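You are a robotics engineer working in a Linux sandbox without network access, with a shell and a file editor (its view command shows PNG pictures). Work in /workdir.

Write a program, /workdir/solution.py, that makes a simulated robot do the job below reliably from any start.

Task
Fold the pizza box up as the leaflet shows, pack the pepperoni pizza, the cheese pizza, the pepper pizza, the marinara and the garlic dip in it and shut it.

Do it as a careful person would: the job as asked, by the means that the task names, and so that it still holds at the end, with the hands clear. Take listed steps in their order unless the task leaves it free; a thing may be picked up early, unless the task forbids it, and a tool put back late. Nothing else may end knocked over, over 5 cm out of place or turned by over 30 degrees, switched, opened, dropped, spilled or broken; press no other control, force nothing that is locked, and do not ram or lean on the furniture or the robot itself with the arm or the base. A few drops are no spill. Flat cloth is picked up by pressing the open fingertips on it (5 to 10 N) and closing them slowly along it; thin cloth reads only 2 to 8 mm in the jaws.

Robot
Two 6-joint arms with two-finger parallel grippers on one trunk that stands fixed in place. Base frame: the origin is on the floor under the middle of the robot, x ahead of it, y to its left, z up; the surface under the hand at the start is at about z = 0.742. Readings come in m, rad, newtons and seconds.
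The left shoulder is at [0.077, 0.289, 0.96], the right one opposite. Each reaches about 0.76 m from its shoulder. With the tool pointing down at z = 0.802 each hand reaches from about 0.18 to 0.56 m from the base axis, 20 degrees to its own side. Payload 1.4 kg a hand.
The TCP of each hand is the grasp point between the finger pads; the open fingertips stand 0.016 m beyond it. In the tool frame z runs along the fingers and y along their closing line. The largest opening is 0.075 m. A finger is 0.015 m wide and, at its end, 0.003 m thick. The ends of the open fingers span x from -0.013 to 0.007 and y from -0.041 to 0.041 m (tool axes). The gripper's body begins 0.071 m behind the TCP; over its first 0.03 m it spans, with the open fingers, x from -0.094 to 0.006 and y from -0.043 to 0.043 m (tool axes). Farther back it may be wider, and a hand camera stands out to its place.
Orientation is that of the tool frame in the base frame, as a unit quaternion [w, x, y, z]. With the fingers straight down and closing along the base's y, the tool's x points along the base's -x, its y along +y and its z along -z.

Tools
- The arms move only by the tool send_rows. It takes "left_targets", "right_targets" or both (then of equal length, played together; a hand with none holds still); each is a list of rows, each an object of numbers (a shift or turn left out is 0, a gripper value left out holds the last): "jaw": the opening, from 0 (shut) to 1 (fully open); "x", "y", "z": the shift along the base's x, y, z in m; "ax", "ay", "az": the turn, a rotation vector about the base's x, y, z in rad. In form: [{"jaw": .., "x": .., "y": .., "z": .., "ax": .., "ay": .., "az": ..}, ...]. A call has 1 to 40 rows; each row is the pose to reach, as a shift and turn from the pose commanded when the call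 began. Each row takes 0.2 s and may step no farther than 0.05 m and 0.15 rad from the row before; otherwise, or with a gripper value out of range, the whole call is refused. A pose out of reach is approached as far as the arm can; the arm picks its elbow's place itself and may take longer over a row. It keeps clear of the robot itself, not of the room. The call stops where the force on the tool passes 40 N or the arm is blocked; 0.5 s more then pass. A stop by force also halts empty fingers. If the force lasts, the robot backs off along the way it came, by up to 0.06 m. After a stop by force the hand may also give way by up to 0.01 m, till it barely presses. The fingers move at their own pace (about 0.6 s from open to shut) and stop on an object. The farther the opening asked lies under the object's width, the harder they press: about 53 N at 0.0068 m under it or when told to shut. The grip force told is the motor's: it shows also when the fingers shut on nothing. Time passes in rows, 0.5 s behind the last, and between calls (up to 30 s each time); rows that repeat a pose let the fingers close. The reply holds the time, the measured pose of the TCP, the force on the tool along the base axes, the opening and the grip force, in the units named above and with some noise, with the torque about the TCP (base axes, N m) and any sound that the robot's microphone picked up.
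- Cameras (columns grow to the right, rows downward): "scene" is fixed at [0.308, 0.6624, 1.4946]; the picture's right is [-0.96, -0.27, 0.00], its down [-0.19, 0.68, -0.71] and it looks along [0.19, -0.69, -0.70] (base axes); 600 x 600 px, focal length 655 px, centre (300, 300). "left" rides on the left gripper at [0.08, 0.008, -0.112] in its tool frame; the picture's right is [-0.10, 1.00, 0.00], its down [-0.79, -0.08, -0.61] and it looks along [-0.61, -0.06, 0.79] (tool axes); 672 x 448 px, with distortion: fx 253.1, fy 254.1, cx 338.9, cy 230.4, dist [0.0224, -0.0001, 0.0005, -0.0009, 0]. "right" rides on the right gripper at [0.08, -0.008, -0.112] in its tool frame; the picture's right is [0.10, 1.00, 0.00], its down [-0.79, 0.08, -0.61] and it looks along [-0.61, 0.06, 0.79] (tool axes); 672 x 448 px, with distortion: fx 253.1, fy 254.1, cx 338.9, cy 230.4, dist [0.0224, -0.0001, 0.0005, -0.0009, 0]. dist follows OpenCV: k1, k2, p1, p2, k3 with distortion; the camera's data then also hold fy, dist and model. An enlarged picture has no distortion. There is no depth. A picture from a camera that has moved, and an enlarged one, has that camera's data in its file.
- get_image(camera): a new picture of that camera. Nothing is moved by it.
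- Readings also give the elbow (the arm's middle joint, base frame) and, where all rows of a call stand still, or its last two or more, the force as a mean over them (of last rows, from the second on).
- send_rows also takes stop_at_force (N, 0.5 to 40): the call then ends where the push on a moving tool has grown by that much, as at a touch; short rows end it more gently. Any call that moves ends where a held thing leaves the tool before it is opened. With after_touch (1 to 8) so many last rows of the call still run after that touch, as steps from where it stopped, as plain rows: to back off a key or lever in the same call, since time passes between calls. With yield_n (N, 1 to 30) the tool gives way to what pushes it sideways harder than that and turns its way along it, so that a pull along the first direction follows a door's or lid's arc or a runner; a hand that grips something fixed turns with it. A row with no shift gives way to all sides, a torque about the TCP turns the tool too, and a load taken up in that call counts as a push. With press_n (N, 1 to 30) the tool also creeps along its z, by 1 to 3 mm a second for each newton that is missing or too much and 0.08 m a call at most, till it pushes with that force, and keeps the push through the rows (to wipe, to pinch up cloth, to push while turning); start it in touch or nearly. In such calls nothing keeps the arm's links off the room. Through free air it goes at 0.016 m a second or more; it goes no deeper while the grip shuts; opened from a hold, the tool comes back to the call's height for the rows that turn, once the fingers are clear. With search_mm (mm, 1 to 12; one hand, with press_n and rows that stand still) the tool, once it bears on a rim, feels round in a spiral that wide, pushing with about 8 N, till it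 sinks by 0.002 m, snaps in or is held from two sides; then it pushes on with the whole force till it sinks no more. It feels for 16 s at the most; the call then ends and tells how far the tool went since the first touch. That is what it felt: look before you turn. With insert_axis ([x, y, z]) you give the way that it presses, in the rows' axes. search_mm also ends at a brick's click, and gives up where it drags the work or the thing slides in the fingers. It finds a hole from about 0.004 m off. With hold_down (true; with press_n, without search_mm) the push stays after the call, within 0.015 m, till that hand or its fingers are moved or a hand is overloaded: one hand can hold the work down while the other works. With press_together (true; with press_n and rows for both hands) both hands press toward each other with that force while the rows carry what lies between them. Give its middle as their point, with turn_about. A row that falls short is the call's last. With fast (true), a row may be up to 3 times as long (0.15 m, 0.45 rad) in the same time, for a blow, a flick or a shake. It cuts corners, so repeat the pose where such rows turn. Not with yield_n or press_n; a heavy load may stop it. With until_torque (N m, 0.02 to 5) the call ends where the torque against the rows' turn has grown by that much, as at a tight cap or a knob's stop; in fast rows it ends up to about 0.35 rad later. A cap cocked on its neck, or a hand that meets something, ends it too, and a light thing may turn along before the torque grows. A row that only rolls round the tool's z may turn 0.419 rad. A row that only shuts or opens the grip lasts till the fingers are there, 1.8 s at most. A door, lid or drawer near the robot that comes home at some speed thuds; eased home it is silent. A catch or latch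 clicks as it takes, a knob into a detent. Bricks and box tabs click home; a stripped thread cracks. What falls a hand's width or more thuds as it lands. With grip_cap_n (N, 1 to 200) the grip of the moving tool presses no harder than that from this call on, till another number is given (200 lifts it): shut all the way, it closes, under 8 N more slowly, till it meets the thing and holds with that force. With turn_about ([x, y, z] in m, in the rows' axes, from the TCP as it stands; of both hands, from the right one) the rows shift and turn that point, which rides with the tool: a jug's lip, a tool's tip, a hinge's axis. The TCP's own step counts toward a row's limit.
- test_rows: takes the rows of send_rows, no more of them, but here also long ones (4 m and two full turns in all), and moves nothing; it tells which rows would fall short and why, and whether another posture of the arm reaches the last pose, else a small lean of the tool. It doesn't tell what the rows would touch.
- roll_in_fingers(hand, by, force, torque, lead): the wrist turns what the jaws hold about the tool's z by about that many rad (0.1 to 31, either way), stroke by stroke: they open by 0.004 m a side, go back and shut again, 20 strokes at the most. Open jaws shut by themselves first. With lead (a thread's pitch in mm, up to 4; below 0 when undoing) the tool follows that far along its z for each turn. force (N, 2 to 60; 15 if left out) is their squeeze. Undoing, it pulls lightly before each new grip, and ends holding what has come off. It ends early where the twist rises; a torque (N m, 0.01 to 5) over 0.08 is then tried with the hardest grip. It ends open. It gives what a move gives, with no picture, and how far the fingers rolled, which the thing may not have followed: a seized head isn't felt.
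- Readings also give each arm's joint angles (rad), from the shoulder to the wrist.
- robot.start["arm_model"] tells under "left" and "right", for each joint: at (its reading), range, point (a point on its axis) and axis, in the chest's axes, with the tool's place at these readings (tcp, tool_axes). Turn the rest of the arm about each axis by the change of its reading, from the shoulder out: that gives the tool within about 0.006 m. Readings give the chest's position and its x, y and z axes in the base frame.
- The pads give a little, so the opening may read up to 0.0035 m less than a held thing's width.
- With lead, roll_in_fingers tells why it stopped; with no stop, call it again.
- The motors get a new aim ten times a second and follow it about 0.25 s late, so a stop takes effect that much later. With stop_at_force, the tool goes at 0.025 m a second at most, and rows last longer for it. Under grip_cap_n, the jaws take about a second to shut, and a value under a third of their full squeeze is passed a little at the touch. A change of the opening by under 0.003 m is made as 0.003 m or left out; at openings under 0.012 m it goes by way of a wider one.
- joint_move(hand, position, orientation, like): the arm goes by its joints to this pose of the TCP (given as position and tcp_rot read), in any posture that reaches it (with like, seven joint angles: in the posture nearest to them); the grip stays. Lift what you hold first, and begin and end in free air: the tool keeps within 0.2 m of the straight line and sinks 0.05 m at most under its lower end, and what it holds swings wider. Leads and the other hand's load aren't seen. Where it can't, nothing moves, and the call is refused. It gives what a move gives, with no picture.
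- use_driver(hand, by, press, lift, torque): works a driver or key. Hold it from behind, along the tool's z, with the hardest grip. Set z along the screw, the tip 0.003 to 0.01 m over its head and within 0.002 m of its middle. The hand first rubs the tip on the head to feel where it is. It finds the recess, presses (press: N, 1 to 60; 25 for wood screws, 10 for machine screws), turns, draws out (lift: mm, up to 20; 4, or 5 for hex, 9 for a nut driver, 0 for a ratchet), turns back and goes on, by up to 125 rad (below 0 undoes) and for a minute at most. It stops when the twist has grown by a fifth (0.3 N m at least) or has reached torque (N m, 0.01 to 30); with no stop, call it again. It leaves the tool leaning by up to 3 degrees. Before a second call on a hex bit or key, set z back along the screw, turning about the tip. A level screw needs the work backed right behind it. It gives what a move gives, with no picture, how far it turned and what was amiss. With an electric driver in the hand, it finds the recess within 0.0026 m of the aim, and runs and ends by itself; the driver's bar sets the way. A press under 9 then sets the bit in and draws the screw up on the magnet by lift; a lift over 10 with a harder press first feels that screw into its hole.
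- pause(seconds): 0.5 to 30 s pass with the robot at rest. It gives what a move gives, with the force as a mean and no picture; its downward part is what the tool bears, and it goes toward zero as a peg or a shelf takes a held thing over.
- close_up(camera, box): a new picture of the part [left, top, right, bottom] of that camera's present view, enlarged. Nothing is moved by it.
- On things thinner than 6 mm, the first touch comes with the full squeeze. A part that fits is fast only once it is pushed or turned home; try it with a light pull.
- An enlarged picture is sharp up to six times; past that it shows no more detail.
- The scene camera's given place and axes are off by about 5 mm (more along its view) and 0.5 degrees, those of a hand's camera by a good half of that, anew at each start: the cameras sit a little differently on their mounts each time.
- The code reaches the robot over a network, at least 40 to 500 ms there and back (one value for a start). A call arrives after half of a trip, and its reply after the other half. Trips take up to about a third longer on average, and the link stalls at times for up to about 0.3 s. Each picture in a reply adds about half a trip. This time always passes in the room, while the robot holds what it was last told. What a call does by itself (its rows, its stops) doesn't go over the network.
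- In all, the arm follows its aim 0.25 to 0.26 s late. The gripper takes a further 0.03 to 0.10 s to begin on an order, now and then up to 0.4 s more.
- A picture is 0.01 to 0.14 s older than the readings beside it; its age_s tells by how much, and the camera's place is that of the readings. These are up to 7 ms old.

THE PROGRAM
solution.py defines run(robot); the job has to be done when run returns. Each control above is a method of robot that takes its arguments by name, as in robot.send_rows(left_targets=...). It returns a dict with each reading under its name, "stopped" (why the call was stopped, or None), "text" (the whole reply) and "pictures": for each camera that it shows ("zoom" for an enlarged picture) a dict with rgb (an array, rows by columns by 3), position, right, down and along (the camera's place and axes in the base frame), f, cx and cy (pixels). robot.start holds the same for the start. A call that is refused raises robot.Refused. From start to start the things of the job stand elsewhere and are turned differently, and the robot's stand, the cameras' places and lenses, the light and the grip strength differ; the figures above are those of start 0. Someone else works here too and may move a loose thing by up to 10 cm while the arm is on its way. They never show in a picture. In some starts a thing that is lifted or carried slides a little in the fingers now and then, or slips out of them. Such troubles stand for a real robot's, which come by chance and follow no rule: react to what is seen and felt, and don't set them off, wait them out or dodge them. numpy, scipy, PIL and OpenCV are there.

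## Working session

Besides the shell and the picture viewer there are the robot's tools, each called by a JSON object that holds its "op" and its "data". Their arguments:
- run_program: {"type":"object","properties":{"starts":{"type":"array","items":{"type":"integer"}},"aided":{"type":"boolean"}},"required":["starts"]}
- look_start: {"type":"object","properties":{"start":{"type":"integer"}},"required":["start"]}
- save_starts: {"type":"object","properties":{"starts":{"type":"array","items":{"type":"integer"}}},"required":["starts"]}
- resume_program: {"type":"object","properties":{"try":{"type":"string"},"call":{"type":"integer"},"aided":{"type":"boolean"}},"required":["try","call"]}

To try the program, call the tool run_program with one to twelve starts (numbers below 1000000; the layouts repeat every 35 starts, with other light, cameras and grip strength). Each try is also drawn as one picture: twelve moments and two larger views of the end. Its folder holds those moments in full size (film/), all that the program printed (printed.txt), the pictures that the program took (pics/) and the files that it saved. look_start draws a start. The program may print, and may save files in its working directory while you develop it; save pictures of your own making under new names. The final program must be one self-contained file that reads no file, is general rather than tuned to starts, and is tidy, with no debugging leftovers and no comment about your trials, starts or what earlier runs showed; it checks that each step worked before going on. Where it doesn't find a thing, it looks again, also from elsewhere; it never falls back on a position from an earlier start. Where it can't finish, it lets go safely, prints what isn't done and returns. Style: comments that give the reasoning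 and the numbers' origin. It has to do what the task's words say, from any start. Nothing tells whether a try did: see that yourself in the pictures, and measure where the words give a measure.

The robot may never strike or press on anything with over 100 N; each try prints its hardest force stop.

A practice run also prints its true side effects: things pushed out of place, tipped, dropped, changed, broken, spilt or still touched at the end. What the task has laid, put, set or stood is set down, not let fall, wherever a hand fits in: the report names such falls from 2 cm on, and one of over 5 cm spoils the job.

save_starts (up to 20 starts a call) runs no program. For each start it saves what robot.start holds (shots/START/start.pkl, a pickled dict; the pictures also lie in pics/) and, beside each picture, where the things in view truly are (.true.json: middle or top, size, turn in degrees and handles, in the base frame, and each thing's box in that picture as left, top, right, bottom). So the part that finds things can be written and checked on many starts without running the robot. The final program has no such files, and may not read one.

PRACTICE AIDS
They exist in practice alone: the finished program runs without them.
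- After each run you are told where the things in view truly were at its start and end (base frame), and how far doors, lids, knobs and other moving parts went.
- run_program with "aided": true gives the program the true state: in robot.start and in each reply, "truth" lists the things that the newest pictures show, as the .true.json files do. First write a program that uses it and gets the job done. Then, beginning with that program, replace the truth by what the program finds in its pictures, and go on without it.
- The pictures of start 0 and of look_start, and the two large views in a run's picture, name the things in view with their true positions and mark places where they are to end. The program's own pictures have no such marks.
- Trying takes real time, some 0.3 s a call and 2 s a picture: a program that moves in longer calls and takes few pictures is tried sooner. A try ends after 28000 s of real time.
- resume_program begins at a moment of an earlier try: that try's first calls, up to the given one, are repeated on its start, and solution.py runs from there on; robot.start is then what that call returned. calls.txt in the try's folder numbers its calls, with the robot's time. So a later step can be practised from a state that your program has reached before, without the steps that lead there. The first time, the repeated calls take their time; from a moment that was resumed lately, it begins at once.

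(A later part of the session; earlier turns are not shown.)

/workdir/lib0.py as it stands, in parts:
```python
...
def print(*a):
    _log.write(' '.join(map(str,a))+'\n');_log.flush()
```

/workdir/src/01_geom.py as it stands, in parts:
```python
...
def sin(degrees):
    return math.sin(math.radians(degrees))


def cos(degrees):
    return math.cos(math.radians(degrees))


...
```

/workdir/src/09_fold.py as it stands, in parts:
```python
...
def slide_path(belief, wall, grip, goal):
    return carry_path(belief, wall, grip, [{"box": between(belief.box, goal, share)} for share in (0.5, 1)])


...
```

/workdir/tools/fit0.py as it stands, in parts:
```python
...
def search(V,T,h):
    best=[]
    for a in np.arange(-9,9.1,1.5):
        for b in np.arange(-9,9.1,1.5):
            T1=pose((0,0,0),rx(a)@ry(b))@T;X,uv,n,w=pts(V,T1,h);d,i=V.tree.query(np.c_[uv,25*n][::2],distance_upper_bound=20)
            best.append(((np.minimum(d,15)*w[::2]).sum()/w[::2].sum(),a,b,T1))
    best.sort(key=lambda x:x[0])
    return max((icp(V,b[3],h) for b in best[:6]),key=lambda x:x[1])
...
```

```bash
cd /workdir && tools/lg 093_start77 16 17 | cut -c1-230 | head -70; echo; tools/lg 093_start113 16 17 | cut -c1-230 | head -70
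```

```text
chose right 1.4 slide_path (left (0 50 0 0 23 0) (325 -123 729)) None
 look 762_right q=0.91 E top=82(86) inner=97(93) 
#767 work [-0.2 -0.5 0.2] r tip [-81. 41.1 25.9] err [0.1 3.9 -0.6] rot [0.9 0.4 -0. ] F [1.6 1.5 -1.8] gap 2.0/53.0 T back=39 L=90 lbe=86 box=(319 -120 732 y0 t0)
 look 770_right q=0.88 E top=82(86) 
shut 13.76 left ['(1 49 37 1 64)', '(-1 0 33)', '(1 12 30 33)']
 look 772_right q=0.88 E top=82(86) inner=97(93) dbox=[8.7 0.5 -2.7 -0.5] 
#778 work [-0.4 0.4 1.4] l tip [182.5 38.6 100.8] err [-1.9 -2. 2.1] rot [-0.5 0.4 -0.3] F [3.4 -0.3 -0.6] gap 74.4/0.1 T R=90
#782 work [-0.4 0.5 1.1] l tip [92. 53.1 159.2] err [0.6 0.7 -1. ] rot [-0.4 0.2 -0.3] F [2.7 -0.8 -0.8] gap 74.4/0.2 T lid=4 rbe=88
#788 work [-1.9 0.1 1.3] l tip [0.3 60.2 156.8] err [2.4 2.2 -2.5] rot [0.2 -0.6 0.2] F [2.8 0.3 0.7] gap 74.4/0.4 T lid=18 box=(316 -117 732 y2 t0)
#790 work [-1.7 -0.2 0.8] l tip [-42.9 56.1 133.8] err [0.5 -1.9 2. ] rot [-1.2 0.2 -0.6] F [2.1 0.5 0.8] gap 74.4/0.6 T lid=44 box=(315 -117 732 y2 t0)
 snap 791 
#797 work [-0.8 1.1 0.5] l tip [-60.1 59.8 107.8] err [0.4 1.8 -3.2] rot [0. -0. 0.1] F [-0.1 0. 0.9] gap 74.4/0.5 T lid=61 box=(314 -118 732 y2 t0)
 snap 798 
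 look 799_left q=0.77 E top=82(86) inner=97(93) 
 look 801_right q=0.92 E top=82(86) inner=97(93) lbe=85(90) T back=90 lbe=90
MARK swung call 802 t 2798.60
#804 stop r tip [93.2 21.4 -1.4] err [-1.6 -3.2 -0.8] rot [-0.9 0.6 -0.2] F [-1.8 -0.9 21.9] gap 0.0/41.1 
#807 work [-0.8 0.1 -0.5] l tip [-36.5 57.3 101.9] err [-1.9 -0.7 -0.4] rot [-0.3 0.1 -0.5] F [-0.7 1.6 1.4] gap 61.6/0.3 T lid=62
#810 work [2.8 0.5 -0.8] l tip [-18. 57.1 93.4] err [-0.3 -0.9 1.5] rot [-0.4 0. -0.2] F [-4.8 1.3 3.6] gap 59.2/2.2 T back=86 lbe=89 lid=68 lip=106
#813 work [3.5 0.4 -1.7] l tip [-25.7 57.9 69.1] err [-0.9 -0.1 0.1] rot [-0.3 0.2 -0.3] F [-4.4 1.2 1.9] gap 59.2/2.1 T lid=80 lip=107 box=(314 -117 732 y2 t0)
 snap 814 
#815 work [-0.3 -0. -1.5] l tip [-29.7 57.8 67.3] err [1.9 -0.2 1. ] rot [-0.5 -0.2 0.1] F [1.4 -0.1 2. ] gap 73.6/0.5 T lid=79 lip=92
#818 work [-1.6 0.6 -1.7] l tip [-37.7 58.1 68.5] err [0.3 0.1 -0.6] rot [-0.1 0.2 -0.2] F [0.3 -0.4 2.3] gap 73.2/0.4 T back=87 lid=84
#822 work [-1.7 0.8 -4.2] l tip [-41.7 51. 65.3] err [5.9 -7. 7.2] rot [-2.1 -1.6 -0.9] F [0.3 1.2 7.1] gap 73.2/0.0 T lid=87 lip=91
 snap 823 
#824 pressed l tip [-41.6 51. 65.4] err [6. -7. 7.3] rot [-2.1 -1.6 -0.9] F [-0.2 0.8 6.9] gap 73.2/0.0 
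#825 pressed l tip [-41.6 51. 65.4] err [6. -7. 7.3] rot [-2.1 -1.6 -0.9] F [-0.2 0.3 7.8] gap 73.2/0.2 
#826 pressed l tip [-41.6 51. 65.4] err [6. -7. 7.3] rot [-2.1 -1.6 -0.9] F [-0.4 0.5 6.2] gap 73.2/0.0 
#827 pressed l tip [-41.6 51. 65.4] err [6. -7. 7.3] rot [-2.1 -1.6 -0.9] F [-0.5 -0.1 6.5] gap 73.2/0.1 
#828 pressed l tip [-41.6 51. 65.4] err [6. -7. 7.3] rot [-2.1 -1.6 -0.7] F [0. 0. 7.] gap 73.2/0.0 
#829 eased l tip [-59. 58. 110.] err [1.5 0. -0.9] rot [-0.4 -0.2 0.3] F [0. -0.1 -1.4] gap 73.2/0.0 
#833 work [-0.7 0.1 0.4] l tip [-36.5 59.3 100.3] err [-1.9 1.3 -2. ] rot [-0.5 0.4 -0.2] F [-1.7 2. -0.4] gap 59.6/0.1 
#842 work [-0.3 0.3 0.8] l tip [-11.3 57.8 91.8] err [3. -0.2 0.4] rot [-0.5 -0.6 -0.2] F [-0.9 0.9 -0.2] gap 59.6/0.1 
#845 work [-0.1 0.5 1. ] l tip [-19.9 57.4 71.1] err [1.5 -0.6 1.8] rot [-0.6 -0.3 -0.3] F [1.8 -0.4 -0.5] gap 59.6/0.1 
 snap 846 
#852 work [0.2 -0.6 -1.6] l tip [-36.4 65.1 59.2] err [-4.7 7.1 -7.2] rot [1.1 1. 0.6] F [-1.3 1.5 -1.3] gap 72.4/0.0 T inner=94
#855 work [-0.5 0.4 1. ] l tip [-38.6 57.8 66.4] err [-0.6 -0.2 -2.7] rot [-0.1 0.7 -0.1] F [-0.7 -0.4 -0.4] gap 72.4/0.0 
#859 work [-1.2 0.8 -1.8] l tip [-40.8 50.6 66.3] err [6.8 -7.4 8.2] rot [-2.3 -1.4 -0.6] F [1. 0.4 5. ] gap 72.4/0.0 
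 snap 860 
#861 pressed l tip [-40.8 50.6 66.3] err [6.8 -7.4 8.2] rot [-2.3 -1.4 -0.6] F [0.9 0.3 4.8] gap 72.4/0.1 T top=85
#862 pressed l tip [-40.8 50.6 66.3] err [6.8 -7.4 8.2] rot [-2.3 -1.4 -0.6] F [0.4 0.2 5.6] gap 72.4/0.1 
#863 pressed l tip [-40.8 50.6 66.3] err [6.8 -7.4 8.2] rot [-2.3 -1.4 -0.6] F [0. 0.8 4.8] gap 72.4/0.0 
#864 pressed l tip [-40.8 50.6 66.3] err [6.8 -7.4 8.2] rot [-2.3 -1.4 -0.6] F [0.6 -0.3 4.6] gap 72.4/0.1 
#865 pressed l tip [-40.8 50.6 66.3] err [6.8 -7.4 8.2] rot [-2.3 -1.4 -0.6] F [1.1 0.8 4.4] gap 72.4/0.0 T box=(313 -117 732 y2 t0)
#866 eased l tip [-59.6 58.5 109.2] err [0.8 0.5 -1.8] rot [-0.3 -0.1 0.2] F [0.1 0.3 -0.5] gap 72.4/0.1 
#871 work [-0.6 0.3 1. ] l tip [-35.5 57.7 100.8] err [-1. -0.3 -1.5] rot [-0.4 0.4 -0.3] F [-1.5 1.4 1.2] gap 59.6/0.0 
#879 work [-0.4 0.3 0.9] l tip [-7.9 57.1 92.6] err [3.2 -0.9 1.3] rot [-0.6 -0.4 -0. ] F [-0.3 0.8 0.6] gap 59.6/0.2 
#882 work [-0.3 0.7 1.3] l tip [-17.6 57.3 71. ] err [0.7 -0.7 1.2] rot [-0.6 0.3 -0.2] F [1.3 -0.8 0.2] gap 59.6/0.0 
 snap 883 
#889 work [0.4 -1.3 -2.1] l tip [-36.6 64. 60.3] err [-5. 6. -6.] rot [0.8 0.8 0.2] F [0.4 0.3 -0.4] gap 72.4/0.0 
#892 work [-0.4 -0.1 0.5] l tip [-37.2 57.9 66.1] err [0.8 -0.1 -3. ] rot [-0.1 0.2 -0. ] F [-0.5 1.1 -0.1] gap 72.4/0.1 
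#896 work [-1.2 0.5 -1.9] l tip [-41.2 51.3 66. ] err [6.4 -6.7 7.9] rot [-1.9 -1.4 -0.3] F [0.9 0.1 5. ] gap 72.4/0.0 
 snap 897 
#898 pressed l tip [-41.2 51.3 66. ] err [6.4 -6.7 7.9] rot [-1.9 -1.4 -0.3] F [1.4 1.2 3.9] gap 72.4/0.0 
#899 pressed l tip [-41.2 51.3 66. ] err [6.4 -6.7 7.9] rot [-1.9 -1.4 -0.3] F [0.2 0.4 4.6] gap 72.4/0.0 
#900 pressed l tip [-41.2 51.3 66. ] err [6.4 -6.7 7.9] rot [-1.9 -1.4 -0.3] F [0.1 0. 5.2] gap 72.4/0.0 
#901 pressed l tip [-41.2 51.3 66. ] err [6.4 -6.7 7.9] rot [-1.9 -1.4 -0.3] F [0.7 0.4 4.8] gap 72.4/0.0 
#902 pressed l tip [-41.2 51.3 66. ] err [6.4 -6.7 7.9] rot [-1.9 -1.4 -0.3] F [0.1 0.4 4.3] gap 72.4/0.1 
#904 pressed l tip [-41.2 51.3 66. ] err [6.4 -6.7 7.9] rot [-1.9 -1.4 -0.3] F [0.3 -1. 4.3] gap 72.4/0.1 
 snap 907 
 look 911_left q=0.89 E lip=86(91) 
JOB shut the lid #0 -> 175
chose right 0.0 press_path ((0 0 100)) None
 look 914_right q=0.83 E lip=86(91) 
 look 921_right q=0.75 T front=90 inner=96 lid=95 lip=84 top=84
JOB shut the lid #1 -> 180

chose right 1.2 slide_path (left (35 50 -15 0 23 0) (350 -202 732)) None
 look 1007_right q=0.88 E top=82(89) inner=97(90) 
#1011 work [0. 0. 0.] r tip [-46.9 79.5 25.6] err [1.8 -0.4 -1.6] rot [0.1 0.2 -0.3] F [1.8 0.2 0. ] gap 2.0/50.3 T L=89 box=(355 -203 733 y20 t0)
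 look 1014_right q=0.92 E top=82(89) 
shut 12.59 left ['(1 49 38 1 62)', '(-1 0 33)', '(1 12 -75 22)']
 look 1016_right q=0.90 E top=82(89) inner=97(90) 
#1023 work [-0.5 1.1 1.6] l tip [180.9 39.8 100.5] err [-1.8 -1. 0. ] rot [-0.2 0.4 -0.2] F [0.9 0.9 -0.1] gap 73.6/0.0 T inner=91
#1029 work [-0.6 -0.1 1.2] l tip [92.3 49.5 162.8] err [-0.2 -2.7 2.7] rot [-0.7 0.6 -0.4] F [2.2 -0.2 -0.9] gap 73.6/0.2 T lid=4 rbe=88
#1037 work [-1.8 -0.3 1.3] l tip [-0.1 59.3 157.6] err [1.9 1.3 -1.7] rot [0. -0.1 0.2] F [1.9 0.1 -0.9] gap 74.0/0.0 T lid=18 box=(351 -202 733 y21 t0)
#1043 work [-1. -1.1 -1.3] l tip [-45.2 55.9 132.7] err [-1.9 -2.1 0.8] rot [-0.7 0.1 -0.2] F [0.5 0.8 1.6] gap 74.0/0.1 T lid=44 box=(351 -202 733 y22 t0)
 snap 1044 
#1047 work [-0.3 -0. -1.1] l tip [-57.3 59.3 109.2] err [3.2 1.3 -1.8] rot [0.4 -0.7 0.3] F [0.9 -0.2 1.3] gap 74.0/0.2 T lid=60
 snap 1048 
 look 1049_left q=0.86 E top=82(89) inner=97(91) dbox=[-3.6 -0.5 -1.5 -0.9] 
 look 1051_right q=0.90 E top=82(89) inner=97(91) lbe=85(90) T back=90 lbe=90
MARK swung call 1052 t 3602.80
#1054 stop r tip [93.7 40.9 -3.1] err [-4.9 -3.8 -2.8] rot [-1.1 1. 0.2] F [0.5 0. 21.3] gap 0.0/38.8 T rbe=90
#1058 work [-0.4 -0.7 -0.8] l tip [-37.5 58.2 102.3] err [-2.4 0.2 -0.6] rot [-0.3 0.3 -0.6] F [-1.5 1. 1.4] gap 59.2/0.3 T lid=63 lip=61
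#1062 work [3.7 0.3 -1.9] l tip [-19.6 56.2 94.3] err [-1.9 -1.8 2.4] rot [-0.5 0.2 -0.3] F [-4. 0.2 2.8] gap 59.2/2.1 T back=89 lid=65 lip=105 top=88
#1066 work [4.9 0.6 -2.9] l tip [-27.1 57. 69. ] err [-2.3 -1. -0. ] rot [-0.1 0.5 -0.6] F [-4.9 -2. 3.8] gap 59.6/3.0 T lid=78 lip=106
 snap 1067 
#1068 work [-0.3 -0.1 -1.5] l tip [-30.3 57.7 67.6] err [1.3 -0.3 1.3] rot [-0.4 0.2 -0.4] F [1.6 -1. 1.7] gap 73.6/0.5 T lid=77 lip=96
#1070 work [-0.7 -0.4 -2.2] l tip [-36.8 58. 68.7] err [1.2 0. -0.4] rot [-0. -0.4 -0. ] F [0.6 1.2 2.4] gap 73.2/0.2 T lid=81 lip=95
#1074 work [-1.1 0.1 -4.1] l tip [-45. 50.3 66.4] err [2.6 -7.7 8.4] rot [-1.9 -1. 0. ] F [-0.6 0.3 5.1] gap 73.2/0.0 T lid=85 lip=93
 snap 1075 
#1076 pressed l tip [-45.4 50.3 66.4] err [2.3 -7.7 8.4] rot [-1.9 -1. -0.1] F [0. 0.9 5.2] gap 73.2/0.0 T lid=86
#1077 pressed l tip [-45.4 50.3 66.4] err [2.3 -7.7 8.4] rot [-1.9 -1. -0.1] F [-0.1 1.2 5. ] gap 73.2/0.0 
#1078 pressed l tip [-45.4 50.3 66.4] err [2.3 -7.7 8.4] rot [-1.9 -1. -0.1] F [-0.9 0.5 6.2] gap 73.2/0.2 
#1079 pressed l tip [-45.4 50.3 66.4] err [2.3 -7.7 8.4] rot [-1.9 -1. -0.1] F [-0.1 1.2 4.9] gap 73.2/0.1 T back=88 lip=92
#1080 pressed l tip [-45.4 50.3 66.4] err [2.3 -7.7 8.4] rot [-1.9 -1. -0.1] F [-0.2 -0.2 6. ] gap 73.2/0.0 
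#1081 eased l tip [-58.7 58.1 110.1] err [1.8 0.1 -0.9] rot [0. -0. 0.2] F [0. 0.1 -1.4] gap 73.2/0.1 
#1085 work [-0.8 0.7 0.5] l tip [-36.5 59. 103.1] err [-1.4 1. 0.3] rot [0.1 0.2 -0.4] F [-1.5 1.1 0.4] gap 59.6/0.0 
#1094 work [-0.2 -0.2 -0.7] l tip [-12.2 58.1 91.8] err [2.1 0.1 0.4] rot [-0.1 -0.1 0. ] F [0.4 0.1 1.4] gap 59.6/0.0 T lbe=89
#1100 work [0.1 -0.3 -0.1] l tip [-20. 56.5 71.4] err [1.4 -1.5 2.1] rot [-0.6 -0.1 0.1] F [0.3 -0.4 0.6] gap 59.6/0.1 
 snap 1101 
#1107 work [-0.1 0.1 -0.9] l tip [-34. 63.5 59.1] err [-2.4 5.5 -7.3] rot [1. 0.3 -0.6] F [0. 0.6 1.4] gap 72.4/0.1 T box=(350 -202 733 y22 t0)
#1110 work [-0.3 0.3 0.3] l tip [-37.6 60.4 65.3] err [0.4 2.4 -3.8] rot [0.9 0.3 -0.1] F [1.3 -1.4 -1.4] gap 72.4/0.0 
#1114 work [-0.3 -0.8 -2.8] l tip [-45.2 49.6 67.4] err [2.4 -8.4 9.4] rot [-2.1 -0.7 -0.1] F [-0.6 1.1 3.2] gap 72.4/0.1 
 snap 1115 
#1116 pressed l tip [-44.7 49.7 67.5] err [2.9 -8.3 9.4] rot [-2.1 -0.8 -0. ] F [-0.5 -0.5 3.3] gap 72.4/0.1 T lid=87
#1117 pressed l tip [-44.7 49.7 67.5] err [2.9 -8.3 9.4] rot [-2.1 -0.8 -0. ] F [-0.2 1.1 3.4] gap 72.4/0.1 T lip=91
#1118 pressed l tip [-44.7 49.7 67.5] err [2.9 -8.3 9.4] rot [-2.1 -0.8 -0. ] F [-0.3 1.2 2.8] gap 72.4/0.1 T back=87
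#1119 pressed l tip [-44.7 49.7 67.5] err [2.9 -8.3 9.4] rot [-2.1 -0.8 -0. ] F [-1. 0.9 2.8] gap 72.4/0.1 
#1120 pressed l tip [-44.7 49.7 67.5] err [2.9 -8.3 9.4] rot [-2.1 -0.8 -0. ] F [0.5 0.3 2.8] gap 72.4/0.1 
#1121 eased l tip [-60.3 59.7 108.4] err [0.2 1.7 -2.6] rot [-0. 0.2 0.1] F [0.5 0. -0.8] gap 72.4/0.1 T rbe=89
#1125 work [-0.4 0.1 -0.2] l tip [-36.6 59.2 100. ] err [-1.5 1.2 -2.9] rot [0.1 0.4 -0.3] F [-1.1 0.5 0. ] gap 60.8/0.0 
#1134 work [0.9 -0.1 -1. ] l tip [-12.4 55.6 94.1] err [-1.2 -2.4 2.9] rot [-0.6 -0.1 -0.8] F [-4.2 0.7 2. ] gap 60.4/0.2 
#1139 work [0.1 -0.1 0.3] l tip [-16.3 57.4 71.6] err [2. -0.6 1.7] rot [-0.2 0.2 0.1] F [0.5 -0.1 0.5] gap 60.8/0.0 
 snap 1140 
#1144 work [0.2 -0.5 -0.9] l tip [-32.9 62.5 60.7] err [-1.2 4.5 -5.6] rot [0.8 0.3 -0. ] F [0.9 -1.4 1. ] gap 72.8/0.1 T inner=92
#1147 work [-0.3 0.2 0.6] l tip [-38.1 58.7 65.8] err [-0.1 0.7 -3.3] rot [0.3 0.5 -0.1] F [0.4 0.1 -0.6] gap 72.8/0.1 
#1151 work [-0.5 0. -2. ] l tip [-44.6 49.9 67.3] err [3. -8.1 9.2] rot [-2.2 -0.7 0. ] F [-0.7 0.4 3.2] gap 72.8/0.0 
 snap 1152 
#1153 pressed l tip [-44.6 49.9 67.3] err [3. -8.1 9.2] rot [-2.2 -0.7 0. ] F [0. 0.8 2.7] gap 72.8/0.1 
#1154 pressed l tip [-44.5 49.8 67.3] err [3.1 -8.2 9.2] rot [-2.2 -0.7 0. ] F [-0.3 0.9 3.7] gap 72.8/0.1 
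#1155 pressed l tip [-44.5 49.8 67.3] err [3.1 -8.2 9.2] rot [-2.2 -0.7 0. ] F [0. 1.2 3.2] gap 72.8/0.0 
#1156 pressed l tip [-44.5 49.8 67.3] err [3.1 -8.2 9.2] rot [-2.2 -0.7 0. ] F [-1. 0.7 3.6] gap 72.8/0.2 
#1157 pressed l tip [-44.5 49.8 67.3] err [3.1 -8.2 9.2] rot [-2.2 -0.7 0. ] F [-0.2 1.3 3. ] gap 72.8/0.1 
#1159 pressed l tip [-44.5 49.8 67.3] err [3.1 -8.2 9.2] rot [-2.2 -0.7 0. ] F [-0.5 0.6 4. ] gap 72.8/0.0 T top=87
 snap 1162 
 look 1166_left q=0.91 E top=82(87) lip=86(91) 
JOB shut the lid #0 -> 175
chose right 0.0 press_path ((0 0 100)) None
 look 1169_right q=0.86 E top=82(87) inner=97(92) lip=86(91) 
 look 1176_right q=0.73 E top=82(86) inner=97(93) dbox=[-1.6 -4.5 -1.4 -0.7] T inner=93 lid=94 lip=86 top=86
JOB shut the lid #1 -> 180
```

```bash
cd /workdir && cat tools/inbox.py; python3 tools/inbox.py runs/093_start77 | cut -c1-200 | tail -22; cat src/13_pack.py
```

```text
# inbox.py run... : true food places in the true box frame from each food_*.pkl / look_*.pkl (only when they change)
import sys,glob,pickle,numpy as np,re
for r in sys.argv[1:]:
    last={}
    for f in sorted(glob.glob(r+'/food_*.pkl')+glob.glob(r+'/look_*.pkl'),key=lambda f:int(re.search(r'_(\d+)_',f.split('/')[-1])[1])):
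        n=int(re.search(r'_(\d+)_',f.split('/')[-1])[1])
        if n<500: continue
        T=pickle.load(open(f,'rb'))[2]
        if 'pizza box' not in T: continue
        b=T['pizza box'];a=np.radians(b['yaw']+90);R=np.array([[np.cos(a),np.sin(a),0],[-np.sin(a),np.cos(a),0],[0,0,1]]);out=[]
        for k,t in sorted(T.items()):
            if any(w in k for w in('pizza','marinara','garlic')) and 'box' not in k and 'centre' in t:
                p=R@(np.array(t['centre'])-b['centre'])*1000
                if abs(p[1])<95 and abs(p[0])<80 and np.abs(p-last.get(k,0)).max()>1.5: last[k]=p;out.append('%s(%.0f %.0f %.0f)'%(k[:7],*p))
        if out: print(r[-7:],n,*out)
start77 649 pepper (15 -42 72)
start77 659 pepper (30 -53 11)
start77 679 cheese (11 4 75)
start77 686 cheese (30 -7 11) pepper (31 -58 11)
start77 710 peppero(10 51 71)
start77 721 peppero(29 46 11)
start77 733 marinar(-37 -40 76)
start77 740 marinar(-37 -42 12)
start77 752 garlic (-35 40 75)
start77 759 garlic (-36 39 12)
start77 770 cheese (26 -6 11) garlic (-38 43 12) marinar(-44 -36 12) pepper (22 -54 11)
start77 799 pepper (24 -54 11) peppero(29 48 11)
start77 911 marinar(-42 -37 12)
start77 921 marinar(-39 -37 20)


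# ---------------------------------------------------------------------------------------------
# Packing. The pizzas lie side by side against the back ears and the dips in front of them, which
# leaves a few millimetres along the walls for the lid's flaps.
# ---------------------------------------------------------------------------------------------

# Soft food dents from 7 N on. The jaws close slowly only when told to shut all the way under a
# cap, and they go in steps of 3 mm, which pass the cap by up to 3 N on a pizza.
PIZZA_GRIP, DIP_GRIP = 2.5, 4.0
CARRIED = 66.0     # the foot of a thing clears the walls at this height
# The way of each thing's foot into its place. It comes down where there is room and is then
# moved up to its neighbour, so that the arm's errors of 2 or 3 mm don't add up.
WAYS_IN = {"pepper pizza": [(14, -42, 6), (31, -54, 4)],
           "cheese pizza": [(14, 5, 6), (31, -7, 4)],
           "pepperoni pizza": [(14, 51, 6), (31, 49, 4)],
           "marinara": [(-33, -40, 28), (-46, -40, 26), (-46, -40, 6), (-35, -40, 4)],
           "garlic dip": [(-33, 40, 28), (-46, 40, 26), (-46, 40, 6), (-35, 40, 4)]}


def food_hold(slant):
    """The tool's pose on a thing: the middle of the pads' lowest part over its middle, the tips 3 mm above its foot."""
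    tool = pose((0, 0, 0), ry(-slant) @ DOWN) @ pose((4, 0, -6))
    return pose((0, 0, 3 - apply(tool, FINGER_POINTS)[:, 2].min())) @ tool


def breadth(name):
    return np.ptp(FOOD[name].corners[:, 1])


def put_path(belief, name, hold):
    """From over the box into a thing's place, and away."""
    way = WAYS_IN[name]
    steps = [Step(belief.box @ pose(point) @ hold, breadth(name) - 4, squeeze=True)
             for point in [(*way[0][:2], CARRIED), *way, (*way[-1][:2], -1)]]
    free = Step(steps[-1].tool, breadth(name) + 5)
    return steps[:1], steps[1:], [free, raised(free, CARRIED)]


def pack_path(cell, name, twist, slant, askew):
    """Take a thing into the box. Where the hand comes askew, the jaws turn it.

    In the box the fingers are meant to nudge the neighbours, so those steps are rated with narrower jaws.
    """
    hold = food_hold(slant)
    held = Step(cell.food[name] @ pose((0, 0, 0), rz(twist + askew)) @ hold, breadth(name) - 4, squeeze=True)
    around = Step(held.tool, breadth(name) + (8 if name in cell.packed else 20 + abs(askew) / 3))
    over, down, leave = put_path(cell.belief, name, hold)
    lifted = raised(held, over[0].tool[2, 3] - held.tool[2, 3])
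    carry = [blend(lifted, over[0], share)._replace(load=apply(inverse(hold), FOOD[name].corners)) for share in np.linspace(0, 1, 10)]
    return [raised(around, 60), raised(around, 26)], [around, held], carry, [step._replace(gap=20) for step in down + leave]


def pack_options(cell, name):
    turns = itertools.product((0, 180), (0, -12, 12)) if FOOD[name] is not DIP else itertools.product(range(0, 360, 20), [0])
    return [(abs(askew) / 2 + abs(slant - 15) / 8, partial(pack_path, cell, name, twist, slant, askew))
            for (twist, askew), slant in itertools.product(turns, (-8, 0, 8, 15, 25, 35))]


def rake_path(cell, name, twist, lean, heading, distance):
    """The flat of the shut fingers comes down behind a thing and draws it along."""
    frame = cell.food[name] @ pose((0, 0, 0), rz(twist))
    behind, drawn = (fingers_at(frame, (breadth(name) / 2 + 16 - way, -3 * sin(heading), 6), ry(-lean) @ rz(heading))
                     for way in (0, distance))
    return [raised(behind, 60), raised(behind, 24)], [behind, drawn], [raised(blend(behind, drawn, 1 - 20 / distance), 8), raised(drawn, 60)]


def reach_for_food(cell, name, options):
    """Go to just over a thing and look, till it is seen to lie where the hand went.

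    Glare or the box may hide it from there; then it will do that a look from elsewhere has shown it unmoved.
    """
    def lies_at(place):
        return np.abs(apply(cell.food[name], FOOD[name].corners) - apply(place, FOOD[name].corners)).max() < 10

    unmoved = False
    for _ in range(5):
        place = cell.food[name]
        cost, hand, make, _ = cell.choose(options, (name, "base"))
        if make is None:
            raise Trouble(f"no arm can get at the {name}")
        note('chose',hand,f'{cost:.1f}',make.func.__name__,brief(make.args[2:]),None)    # DEV
        cell.park(OTHER[hand])
        cell.go(hand, make()[0][0])
        cell.settle(hand, make()[0][1:])
        seen = name in note_food(cell, cell.picture(hand), place[:3, 3])
        if lies_at(place) if seen else unmoved:
            return hand, make
        cell.lift_off(hand)
        if not seen:
            look_for(cell, name)
        unmoved = lies_at(place)
    raise Trouble(f"the {name} doesn't stay in its place")


def holds(cell, hand, name):
    return -12 < cell.belief.gap(hand) - breadth(name) < 5


def grip_food(cell, hand, name, step):
    """Close on a thing and then keep that opening: jaws that are left told to shut tighten now and then, and dent it."""
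    arm = cell.arms[hand]
    arm.squeeze_to = 0
    cell.move(hand, [step], rest=10, grip_cap_n=DIP_GRIP if FOOD[name] is DIP else PIZZA_GRIP)
    show(cell,hand,'held')    # DEV
    if not holds(cell, hand, name):
        raise Trouble(f"the {name} isn't in the {hand} hand")
    arm.squeeze_to = cell.belief.gap(hand) - 0.5


def check_held(cell, hand, name):
    if cell.belief.reading[hand + "_finger_force"] < 0.6:    # it has come loose or is gone
        grip_food(cell, hand, name, cell.arms[hand].aimed())


def aim_at_box(cell, hand, name, hold):
    """From over the box, see where it stands, and follow it if it has been moved."""
    belief = cell.belief
    for _ in range(4):
        check_held(cell, hand, name)
        view, before = cell.picture(hand), belief["box"][:2]
        belief.box_may_slide(3)
        seen = belief.see_box(view, 0.6) or find_box(belief, view) or find_box(belief, cell.picture("scene"))
        if seen and np.linalg.norm(belief["box"][:2] - before) < 8:
            return
        cell.move(hand, [raised(put_path(belief, name, hold)[0][0], 0 if seen else 50)])
    raise Trouble("the box isn't to be found")


def draw_nearer(cell, name, farthest):
    """Bring a thing within this distance of an arm's foot. A leaning finger reaches 120 mm farther than the jaws."""
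    distance = min(np.linalg.norm((cell.food[name][:3, 3] - arm.chain.points[0])[:2]) for arm in cell.arms.values())
    if distance > farthest:
        twists = (90, -90) if FOOD[name] is not DIP else range(0, 360, 30)
        options = [(lean / 8, partial(rake_path, cell, name, twist, lean, heading, distance - farthest + 50))
                   for twist, lean, heading in itertools.product(twists, (22, 30, 38, 45), (90, -90))]
        hand, make = reach_for_food(cell, name, options)
        near, draw, leave = make()
        cell.settle(hand, near[1:])
        cell.move(hand, draw + leave, speed=40)
        cell.put_food(name, pose(draw[1].tool[:3, 3] - draw[0].tool[:3, 3]) @ cell.food[name])
        look_for(cell, name)


def pack(cell, name, attempt):
    belief, options = cell.belief, pack_options(cell, name)
    look_for(cell, name)
    draw_nearer(cell, name, 510 if attempt else 550)
    places = [in_lane(cell, x, yaw, left) for x in (370, 330, 410) for yaw, left in ((-20, 15), (0, 0), (-35, 25))]
    make_room(cell, places, partial(cell.choose, options, (name, "base")), 200)
    hand, make = reach_for_food(cell, name, options)
    near, (around, held), carry, _ = make()
    twist, hold = make.args[2], food_hold(make.args[3])
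    cell.settle(hand, near[1:])
    cell.move(hand, [around], speed=50, rest=1)
    show(cell,hand,'around')    # DEV
    try:
        grip_food(cell, hand, name, held)
        cell.move(hand, carry, speed=80, rest=1)
        aim_at_box(cell, hand, name, hold)
        over, down, leave = put_path(belief, name, hold)
        cell.settle(hand, over)
        check_held(cell, hand, name)
        cell.move(hand, down, speed=40, rest=2)
    except Trouble:
        now = cell.arms[hand].aimed()
        if holds(cell, hand, name):    # take it back
            cell.move(hand, [raised(now, carry[0].tool[2, 3] - now.tool[2, 3]), carry[0], held], speed=80, rest=1)
        cell.move(hand, [cell.arms[hand].aimed()._replace(gap=max(around.gap, belief.gap(hand) + 4), squeeze=False)], rest=3)
        raise
    show(cell,hand,'down')    # DEV
    cell.move(hand, leave[:1], rest=4)
    cell.move(hand, leave[1:], speed=50)
    cell.put_food(name, down[-1].tool @ inverse(hold) @ pose((0, 0, 0), rz(-twist)))
    belief.box_may_slide(4)
    look_for(cell, name)


def room_round(cell, name):
    """The least room between a thing and the walls, less what the lid's flaps take."""
    if name not in cell.packed:
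        return -np.inf
    x, y, z = apply(cell.packed[name], FOOD[name].corners).T
    return min(x.min() + 64, HALF_X + 2 - x.max(), 83 - np.abs(y).max(), 32 - z.max())
```

```bash
cd /workdir && cat > tools/shift.py <<'E'
# shift.py RUN : true food places in the box at the start of the shut job, at each later look (only changes)
import sys,glob,pickle,numpy as np,re
for r in sorted(glob.glob('runs/%s_start*'%sys.argv[1])):
    log=open(r+'/log.txt').read()
    m=re.search(r'MARK 16 call (\d+)',log)
    if not m: continue
    n0=int(m[1]);last=None;print(r,re.findall(r'chose (\w+ [\d.]+ slide_path.*)',log[m.end():]))
    fs=sorted(glob.glob(r+'/food_*.pkl')+glob.glob(r+'/look_*.pkl'),key=lambda f:int(re.search(r'_(\d+)_',f.split('/')[-1])[1]))
    ns=[int(re.search(r'_(\d+)_',f.split('/')[-1])[1]) for f in fs]
    k0=max(i for i,n in enumerate(ns) if n<=n0)
    for f,n in list(zip(fs,ns))[k0:]:
        T=pickle.load(open(f,'rb'))[2]
        if 'pizza box' not in T: continue
        b=T['pizza box'];a=np.radians(b['yaw']+90);R=np.array([[np.cos(a),np.sin(a),0],[-np.sin(a),np.cos(a),0],[0,0,1]])
        P=np.array([R@(np.array(T[k]['centre'])-b['centre'])*1000 if k in T else [np.nan]*3 for k in('pepper pizza','cheese pizza','pepperoni pizza','marinara','garlic dip')])
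        if last is None or np.nanmax(np.abs(P-last),initial=0)>1.5:
            print('  ',n,'yaw %.0f'%(b['yaw']+90),' '.join('(%.0f %.0f)'%(p[0],p[1]) for p in P)); last=P if last is None else np.where(np.isnan(P),last,P)
E
python3 tools/shift.py 093
```

```text
runs/093_start105 ['right 1.2 slide_path (left (35 50 -15 0 23 0) (350 -195 741)) None']
   961 yaw -19 (29 -60) (28 -10) (31 49) (-36 -37) (-34 38)
   971 yaw 9 (27 -58) (27 -8) (30 49) (-38 -35) (-34 39)
   1000 yaw 12 (28 -58) (28 -9) (28 49) (-37 -35) (-37 38)
runs/093_start106 ['left 1.2 slide_path (left (35 50 -15 0 23 0) (350 -153 735)) None']
   706 yaw -17 (30 -58) (30 -8) (30 48) (-37 -43) (-35 39)
   718 yaw 10 (28 -58) (28 -7) (29 50) (-39 -42) (-36 39)
   752 yaw 13 (29 -57) (29 -7) (29 50) (-37 -42) (-36 38)
runs/093_start107 ['right 1.2 slide_path (left (35 50 -15 0 23 0) (350 -183 737)) None']
   783 yaw -20 (28 -59) (28 -8) (30 49) (-37 -41) (-36 40)
   793 yaw 9 (24 -58) (26 -7) (28 49) (-41 -39) (-38 41)
runs/093_start108 ['right 2.5 slide_path (right (35 50 0 180 23 0) (350 -103 743)) None']
   718 yaw -35 (29 -60) (31 -9) (29 49) (-37 -39) (-36 41)
   729 yaw 9 (29 -59) (31 -8) (30 50) (-36 -39) (-36 43)
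   757 yaw 12 (28 -60) (30 -8) (28 49) (-37 -39) (-37 43)
runs/093_start109 ['right 1.2 slide_path (left (35 50 -15 0 23 0) (350 -186 740)) None']
   748 yaw -19 (29 -58) (28 -8) (28 50) (-40 -37) (-37 41)
   758 yaw 9 (28 -57) (27 -8) (28 49) (-42 -36) (-38 41)
   788 yaw 13 (27 -57) (27 -8) (28 49) (-43 -36) (-38 42)
runs/093_start110 ['left 2.2 slide_path (left (35 50 -30 0 23 0) (350 -113 744)) None']
   721 yaw -20 (31 -58) (27 -8) (31 47) (-36 -42) (-34 39)
   763 yaw 22 (28 -58) (28 -8) (28 48) (-36 -41) (-37 39)
   804 yaw 20 (28 -58) (27 -8) (28 47) (-38 -41) (-39 40)
runs/093_start113 ['right 1.2 slide_path (left (35 50 -15 0 23 0) (350 -202 732)) None']
   1004 yaw -19 (30 -53) (35 -3) (30 51) (-42 -41) (-36 40)
   1014 yaw 20 (30 -53) (33 -2) (30 51) (-43 -41) (-37 40)
   1049 yaw 22 (28 -53) (32 -3) (29 50) (-43 -41) (-36 41)
   1176 yaw 22 (28 -53) (31 -3) (29 50) (-37 -41) (-37 40)
runs/093_start114 ['left 1.2 slide_path (left (35 50 -15 0 23 0) (350 -82 747)) None']
   706 yaw -21 (28 -58) (28 -6) (28 49) (-38 -41) (-36 39)
runs/093_start116 ['left 2.5 slide_path (left (-35 50 0 0 23 0) (350 -91 749)) None']
   751 yaw -36 (30 -58) (31 -8) (31 47) (-36 -42) (-37 40)
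   761 yaw 0 (28 -58) (30 -9) (31 47) (-37 -42) (-37 40)
   788 yaw 2 (28 -58) (30 -9) (29 47) (-37 -42) (-37 40)
   823 yaw 1 (28 -57) (30 -9) (28 48) (-37 -42) (-38 40)
runs/093_start118 ['right 1.4 slide_path (right (0 50 0 180 23 0) (350 -98 731)) None']
   792 yaw -36 (31 -54) (29 -5) (31 48) (-35 -40) (-35 39)
   831 yaw 1 (28 -54) (29 -5) (28 48) (-37 -41) (-37 39)
runs/093_start122 ['left 2.5 slide_path (left (-35 50 0 0 23 0) (350 -80 741)) None']
   736 yaw -20 (29 -56) (32 -6) (30 48) (-36 -42) (-36 40)
   772 yaw 15 (28 -60) (28 -8) (28 46) (-41 -41) (-39 41)
runs/093_start77 ['right 1.4 slide_path (left (0 50 0 0 23 0) (325 -123 729)) None']
   759 yaw -34 (30 -58) (29 -8) (30 47) (-37 -42) (-36 39)
   770 yaw 0 (22 -54) (26 -6) (29 47) (-44 -36) (-38 43)
   799 yaw 2 (24 -54) (27 -5) (29 48) (-43 -37) (-38 42)
   921 yaw 2 (24 -54) (27 -5) (29 47) (-39 -37) (-38 42)
```

```bash
cd /workdir && ls runs | cut -c1-3 | uniq -c | tail -18 | tr '\n' ' '; for r in 083 084 085 086 087 088 089 090 091 092; do [ $(ls -d runs/${r}_* | wc -l) -gt 3 ] && { echo "== $r"; tools/sm $r | awk -F'|' '{print $1,$8,"...",$NF}' | tr '\n' ';'; echo; }; done
```

```text
      6 076      12 077       1 078       1 079       1 080       1 081       1 082      12 083       2 084       3 085       4 086      12 087       4 088       2 089       2 090      12 091       4 092      12 093 == 083
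35:   1  ...  179 ;36:   1  ...  179 ;39:   1  ...  180 ;42:   1  ...  179 ;44:   1  ...  180 ;47:   1  ...  179 ;48:   1  ...  179 ;50:   1  ...  180 ;51:   1  ...  69 T 68 T 69 T 68 T 68 ;52:   0 1  ...  102 175 ;53:   1  ...  180 ;54:   1  ...  179 ;
== 086
36:   ... 36: ;47:   ... 47: ;50:   ... 50: ;54:   ... 54: ;
== 087
37:   1  ...  181 ;38:   1  ...  180 ;40:   1  ...  180 ;41: T   1  ...  180 ;43:   0 1  ...  181 ;45:   1  ...  180 ;46:   1  ...  179 ;49:   1  ...  102 175 180 ;51:   1  ...  179 ;70: T   1  ...  181 ;71: T   1  ...  181 ;85:   ... 85: ;
== 088
36:   ... 36: ;45:   ... 45: ;51:   ... 51: ;85:   ... 85: ;
== 091
49: T   1  ...  180 ;74:   1  ...  -inf T -inf T -inf T -inf T -inf ;76:   1  ...  180 ;77:   0 1  ...  12 T 12 T 11 T 11 T 11 ;79: T   1  ...  -inf T -inf T -inf T -inf T -inf ;80:   0 1  ...  -inf T -inf T -inf T -inf T -inf ;82:   1  ...  180 ;83:   1  ...  -inf T -inf T -inf T -inf T -inf ;85:   1  ...  180 ;87:   0 1  ...  -inf T -inf T -inf T -inf T -inf ;88:   1  ...  175 181 ;89:   1  ...  -inf T -inf T -inf T -inf T -inf ;
== 092
36:   ... 36: ;45:   ... 45: ;83:   ... 83: ;87:   ... 87: ;
```

```bash
cd /workdir && cat src/12_food.py; cat src/dev.py | sed -n 60,106p; cat exp_full.py
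```

```text
# ---------------------------------------------------------------------------------------------
# Finding the food by the outline of its top: a pizza's cheese, which is ringed with sauce, and
# a dip's lid. A thing's frame lies in the middle of its foot, with x away from a pizza's crust.
# ---------------------------------------------------------------------------------------------

def ring(radius):
    """Points round a circle, and their outward normals."""
    normals = np.array([(cos(angle), sin(angle)) for angle in range(0, 360, 6)])
    return radius * normals, normals


def oblong(first, last, half):
    start, end, normals = sides_of([(first, -half), (last, -half), (last, half), (first, half)])
    return np.linspace(start, end, 17, axis=1)[:, 1:-1].reshape(-1, 2), np.repeat(normals, 15, 0)


def prism(points, height):
    return np.array([(x, y, z) for x, y in points for z in (0, height)])


# As measured in pictures: the whole thing's corners, the height of the outline, its points and their normals.
Shape = namedtuple("Shape", "corners level points normals")
PIZZA = Shape(prism(mirrored([(-43, 21), (43, 21)]), 19), 16.0, *oblong(-33, 41, 19))
DIP = Shape(prism(ring(22.5)[0][::5], 21), 21.0, *ring(22.5))
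PEPPERONI = PIZZA._replace(    # its cheese also ends at three slices of sausage
    points=np.vstack([PIZZA.points] + [middle + ring(10.3)[0][::3] for middle in ((-20, -2.5), (4, 1), (28, -1))]),
    normals=np.vstack([PIZZA.normals] + 3 * [-DIP.normals[::3]]))
FOOD = {"pepper pizza": PIZZA, "cheese pizza": PIZZA, "pepperoni pizza": PEPPERONI, "garlic dip": DIP, "marinara": DIP}
CHANGES = np.array(list(itertools.product(range(-3, 4), repeat=4)))    # steps in x, y, z and yaw
WELL_SEEN = 0.82    # true outlines mostly score over 0.9, chance ones under 0.75


def tint(name, colours):
    """How red or yellow colours are, as this thing's top is."""
    if name == "marinara":
        return (colours[..., 0] - colours[..., 1]) / 200
    if name == "garlic dip":
        return (colours[..., :2].min(-1) - 0.8 * colours[..., 2]) / 200
    red, green, blue = np.moveaxis(np.log(colours + 40), -1, 0)
    return np.minimum(red, green) - 0.4 * blue


def named(shape, colours, border):
    """Which of the things of this shape, if any, has these colours along a line over its top, and this one at its border."""
    red, green, blue = border
    hue = 60 * (green - blue) / max(red - min(green, blue), 1)
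    if blue > 0.85 * red:
        return None
    if shape is DIP:
        # Both lids bear print, which other round things don't.
        rough = np.abs(np.diff(colours[:, 1], 2)).mean() / red
        return "marinara" if -20 < hue < 15 and rough > 0.026 else "garlic dip" if 35 < hue < 70 and rough > 0.013 else None
    greener = np.log((colours[:, 1] + 10) / (colours[:, 0] + 10) * (red + 10) / (green + 10))
    if not 25 < hue < 70:
        return None
    if np.quantile(np.abs(greener[2:] - greener[:-2]), 0.9) < 0.045:
        return "cheese pizza"
    return "pepper pizza" if np.quantile(greener, 0.95) > 0.14 else "pepperoni pizza" if np.quantile(greener, 0.3) < -0.06 else None


def likely_places(name, way, colours, seen, step):
    """(row, column, yaw) where the edges in a picture from above best follow a thing's outline."""
    shape, image = FOOD[name], cv2.GaussianBlur(tint(name, colours), (0, 0), 0.8)
    slopes = np.dstack([cv2.Sobel(image, -1, 0, 1), cv2.Sobel(image, -1, 1, 0)]) / 8
    slopes *= cv2.erode(np.float32(seen), np.ones((5, 5)))[..., None] / (np.linalg.norm(slopes, axis=2, keepdims=True) + 0.02)
    half, yaws, scores = int(50 / step), way + np.arange(-90, 90, 5) if shape is not DIP else [way], []
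    for yaw in yaws:
        template, rotation = np.zeros((2 * half + 1, 2 * half + 1, 2), np.float32), rz(yaw)[:2, :2]
        np.subtract.at(template, tuple(np.int32(shape.points @ rotation.T / step + half + 0.5).T), shape.normals @ rotation.T)
        scores.append(cv2.matchTemplate(slopes, template, cv2.TM_CCORR) / len(shape.points))
    best = np.max(scores, 0)
    rows, columns = np.nonzero((best > 0.25) & (best == cv2.dilate(best, np.ones((half, half)))))
    order = np.argsort(-best[rows, columns])[:6]
    return [(row + half, column + half, yaws[np.argmax([score[row, column] for score in scores])])
            for row, column in zip(rows[order], columns[order])]


def fit_food(belief, view, name, guess):
    """Draw a thing's outline onto a picture from a guess of its pose. Gives how well it fits (0 to 1) and the pose."""
    shape, (camera, _) = FOOD[name], belief.camera(view)
    colours = cv2.GaussianBlur(view.rgb.astype(np.float32), (0, 0), 0.7)
    image, to_camera = tint(name, colours), inverse(camera)

    def on_top(place, points):
        return apply(place, np.c_[points, np.full(len(points), shape.level)])

    def sample(picture, points):
        return map_coordinates(picture, view.project(apply(to_camera, points)).T[::-1], order=1, mode="nearest")

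    def visible(points):
        hidden = [hides(*part, camera[:3, 3], points, 1) for part in belief.robot_solids(view.camera) + belief.box_solids()]
        return view.within(view.project(apply(to_camera, points))) & ~np.any(hidden, 0)

    def colours_at(points):
        return np.transpose([sample(colours[..., channel], points) for channel in range(3)])

    shown, place = visible(on_top(guess, shape.points + 2 * shape.normals)), guess
    if shown.mean() < 0.6:
        return 0, guess
    points, normals, spacing, half = shape.points[shown], shape.normals[shown], 0.33, 50
    across = points[:, None] + normals[:, None] * spacing * np.arange(-half, half + 1)[:, None]
    for stride in (2.0, 0.8, 0.3):
        # How steeply the tint falls on the way out across each point, and how far each change would move that point.
        profiles = sample(image, on_top(place, across.reshape(-1, 2))).reshape(len(points), -1)
        falls = np.maximum(-gaussian_filter1d(profiles, 1.5, order=1) / spacing, 0)
        eye = apply(inverse(place), camera[:3, 3])
        slopes = np.c_[normals, np.sum((points - eye[:2]) * normals, 1) / (eye[2] - shape.level),
                       np.radians(points[:, 0] * normals[:, 1] - points[:, 1] * normals[:, 0])]
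        changes = stride * CHANGES * (1, 1, 1, shape is not DIP)
        index = np.clip(np.int32(changes @ slopes.T / spacing + half + 0.5), 0, 2 * half)
        merits = gaussian_filter1d(np.log1p(falls / 0.03), 1.5 * stride)[np.arange(len(points)), index].mean(1)
        best = np.argmax(merits - ((place[2, 3] + changes[:, 2] - guess[2, 3]) / 40) ** 2)
        place = place @ pose(changes[best, :3], rz(changes[best, 3]))
    score = np.tanh(gaussian_filter1d(falls, 3)[np.arange(len(points)), index[best]] / 0.025).mean()
    rim = shape.points[:60]
    *inside, border = (on_top(place, share * rim + (1 - share) * rim.mean(0)) for share in (0.2, 0.35, 0.5, 0.65, 0.85))
    inside, border = (points[visible(points)] for points in (np.vstack(inside), border))
    if len(inside) < 140 or len(border) < 35 or named(shape, colours_at(inside), np.median(colours_at(border), 0)) != name:
        return 0, guess
    return score * min(shown.mean() + 0.15, 1), place


def find_food(belief, view, expected, middle, reach):
    """The poses of the food that a picture shows within reach of a point, or where it is expected."""
    step, found = 2.0, {}
    xs, ys = (np.arange(value - reach, value + reach, step) for value in middle[:2])
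    height = belief["box"][2] + 22    # the tops, be it on the board, on the table or in the box
    colours, seen = from_above(belief, view, xs, ys, height)
    for name, shape in FOOD.items():
        # A crust is hard to tell from the board. It is taken to start on the left; 8 mm of error would do no harm.
        way = yaw_of(expected[name]) if name in expected else -90
        fits = [fit_food(belief, view, name, pose((xs[row], ys[column], height - shape.level), rz(yaw)))
                for row, column, yaw in likely_places(name, way, colours, seen, step)]
        if name in expected:
            score, place = fit_food(belief, view, name, expected[name])
            fits.append((score + 0.12, place))
        score, place = max(fits, key=lambda fit: fit[0], default=(0, None))
        tell_food(name,fits)    # DEV
        if score > WELL_SEEN:
            found[name] = place
    return found


def note_food(cell, view, middle, reach=190):
    """Take in the food that a picture shows, and give its names."""
    found = find_food(cell.belief, view, cell.food, middle, reach)
    for name, place in found.items():
        cell.put_food(name, place)
    return set(found)


def look_for(cell, name):
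    """Look where a thing last was or else behind the other food, also with the scene camera, and then all over the table."""
    first = sorted((place[:3, 3] + (40, 0, 0) for place in cell.loose.values()), key=lambda point: point[0])[-1:]
    spots = 3 * ([cell.food[name][:3, 3]] if name in cell.food else first)
    spots += [apply(cell.lane, (x, y, 0)) for y in (250, 120, 380, 0) for x in (-20, 120, 260)]
    for number, spot in enumerate(spots):
        hand = nearer_hand(spot)
        cell.park(OTHER[hand])
        with contextlib.suppress(Trouble):
            view = cell.view_of(hand, spot + (0, 0, 20), 220, (0, -60, 60)[number % 3])
            cell.belief.see_box(view)
            if name in note_food(cell, view, spot):
                return
        if number % 3 == 2 and name in note_food(cell, cell.close_up(spot, 330), spot, 330):
            return
    raise Trouble(f"the {name} isn't to be found")
    return cell
def zoomtip(cell,h,box=(270,140,410,233)):
    im=cell.robot.close_up(camera=h,box=list(box))['pictures']['zoom']['rgb'];cv2.imwrite(f"snap_{_S['calls']:03}.jpg",np.asarray(im)[...,::-1])
def brief(a):
    if isinstance(a,dict): return '{'+' '.join(f'{_sh(k)}:{brief(v)}' for k,v in a.items())+'}'
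    if isinstance(a,(tuple,list)): return '('+' '.join(map(brief,a))+')'
    if isinstance(a,np.ndarray): return brief(list(a[:3,3] if len(a)==4 and a.ndim>1 else 100*a[:,2] if a.ndim>1 else a))
    return f'{a:.0f}' if isinstance(a,(float,np.floating)) else str(a)[:30]
def guarded(f):
    def run(robot):
        try: f(robot)
        except Exception:
            import traceback;note(traceback.format_exc()[-700:])
    return run
def errs(b):
    T=_S['truth'];out=[f"{_sh(k)}={b[k]:.0f}{'?'*(k in b.vague())}"+(f"({T[k]['now']:.0f})" if k in T else '') for k in CREASES if k in b.vague() or k in T and abs(b[k]-T[k]['now'])>3.5]
    if 'pizza box' in T:
        t=T['pizza box'];d=b['box'][[0,1,2,5]]-[*np.array(t['centre'])*1000,t['yaw']+90]
        if np.abs(d-_S.get('d',0)).max()>2.5: out.append(f'dbox={d}');_S['d']=d
    elif not T: return est(b)
    return 'E '+' '.join(out) if out else ''
def play(robot,first=0,last=99,saved=None):
    cell=begin(robot,saved)
    if not saved: survey(cell);mark(cell,'0')
    for i,job in list(enumerate(jobs(cell)))[first:last]:
        insist(cell,job);mark(cell,str(i+1))
    return cell

F={'rough':0}
def tell_food(n,fits): F[n]=fits
def keep(cell,view):
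    b=cell.belief
    pre=(b.state.copy(),b.covariance.copy(),{k:v for k,v in b.reading.items() if k!='pictures'})
    _pk.dump((pre,{k:v for k,v in view.__dict__.items() if k!='tree'},_S['truth'],{k:v for k,v in _S['start'].items() if k!='pictures'}),open(f"food_{_S['calls']:03}_{view.camera}.pkl",'wb'))
_nf=note_food
def note_food(cell,view,*a):
    keep(cell,view);r=_nf(cell,view,*a);T=_S['truth'];out=[];cv2.imwrite(f"food_{_S['calls']:03}.jpg",view.rgb[...,::-1])
    for n in sorted(r):
        s=n[:7].strip()+'%.2f'%max(f[0] for f in F[n])
        if n in T:
            c=np.array(T[n]['centre'])*1000-(0,0,T[n]['size'][2]*500);d=cell.food[n][:3,3]-c
            if n in cell.packed and 'pizza box' in T:
                t=T['pizza box'];q=apply(inverse(pose(np.array(t['centre'])*1000,rz(t['yaw']+90))),c);d=cell.packed[n][:3,3]-q
                if np.abs(q-_S.get(n,0)).max()>2: s+=f"@{brief(q)}y{T[n]['yaw']-t['yaw']-90:.0f}";_S[n]=q
            if np.abs(d).max()>3.5: s+='d'+brief(d)
        out.append(s)
    note(f"  food {_S['calls']}{view.camera[0]}",*out);return r
@guarded
def run(robot):
    cell=play(robot)
    for h in HANDS: cell.park(h)
```

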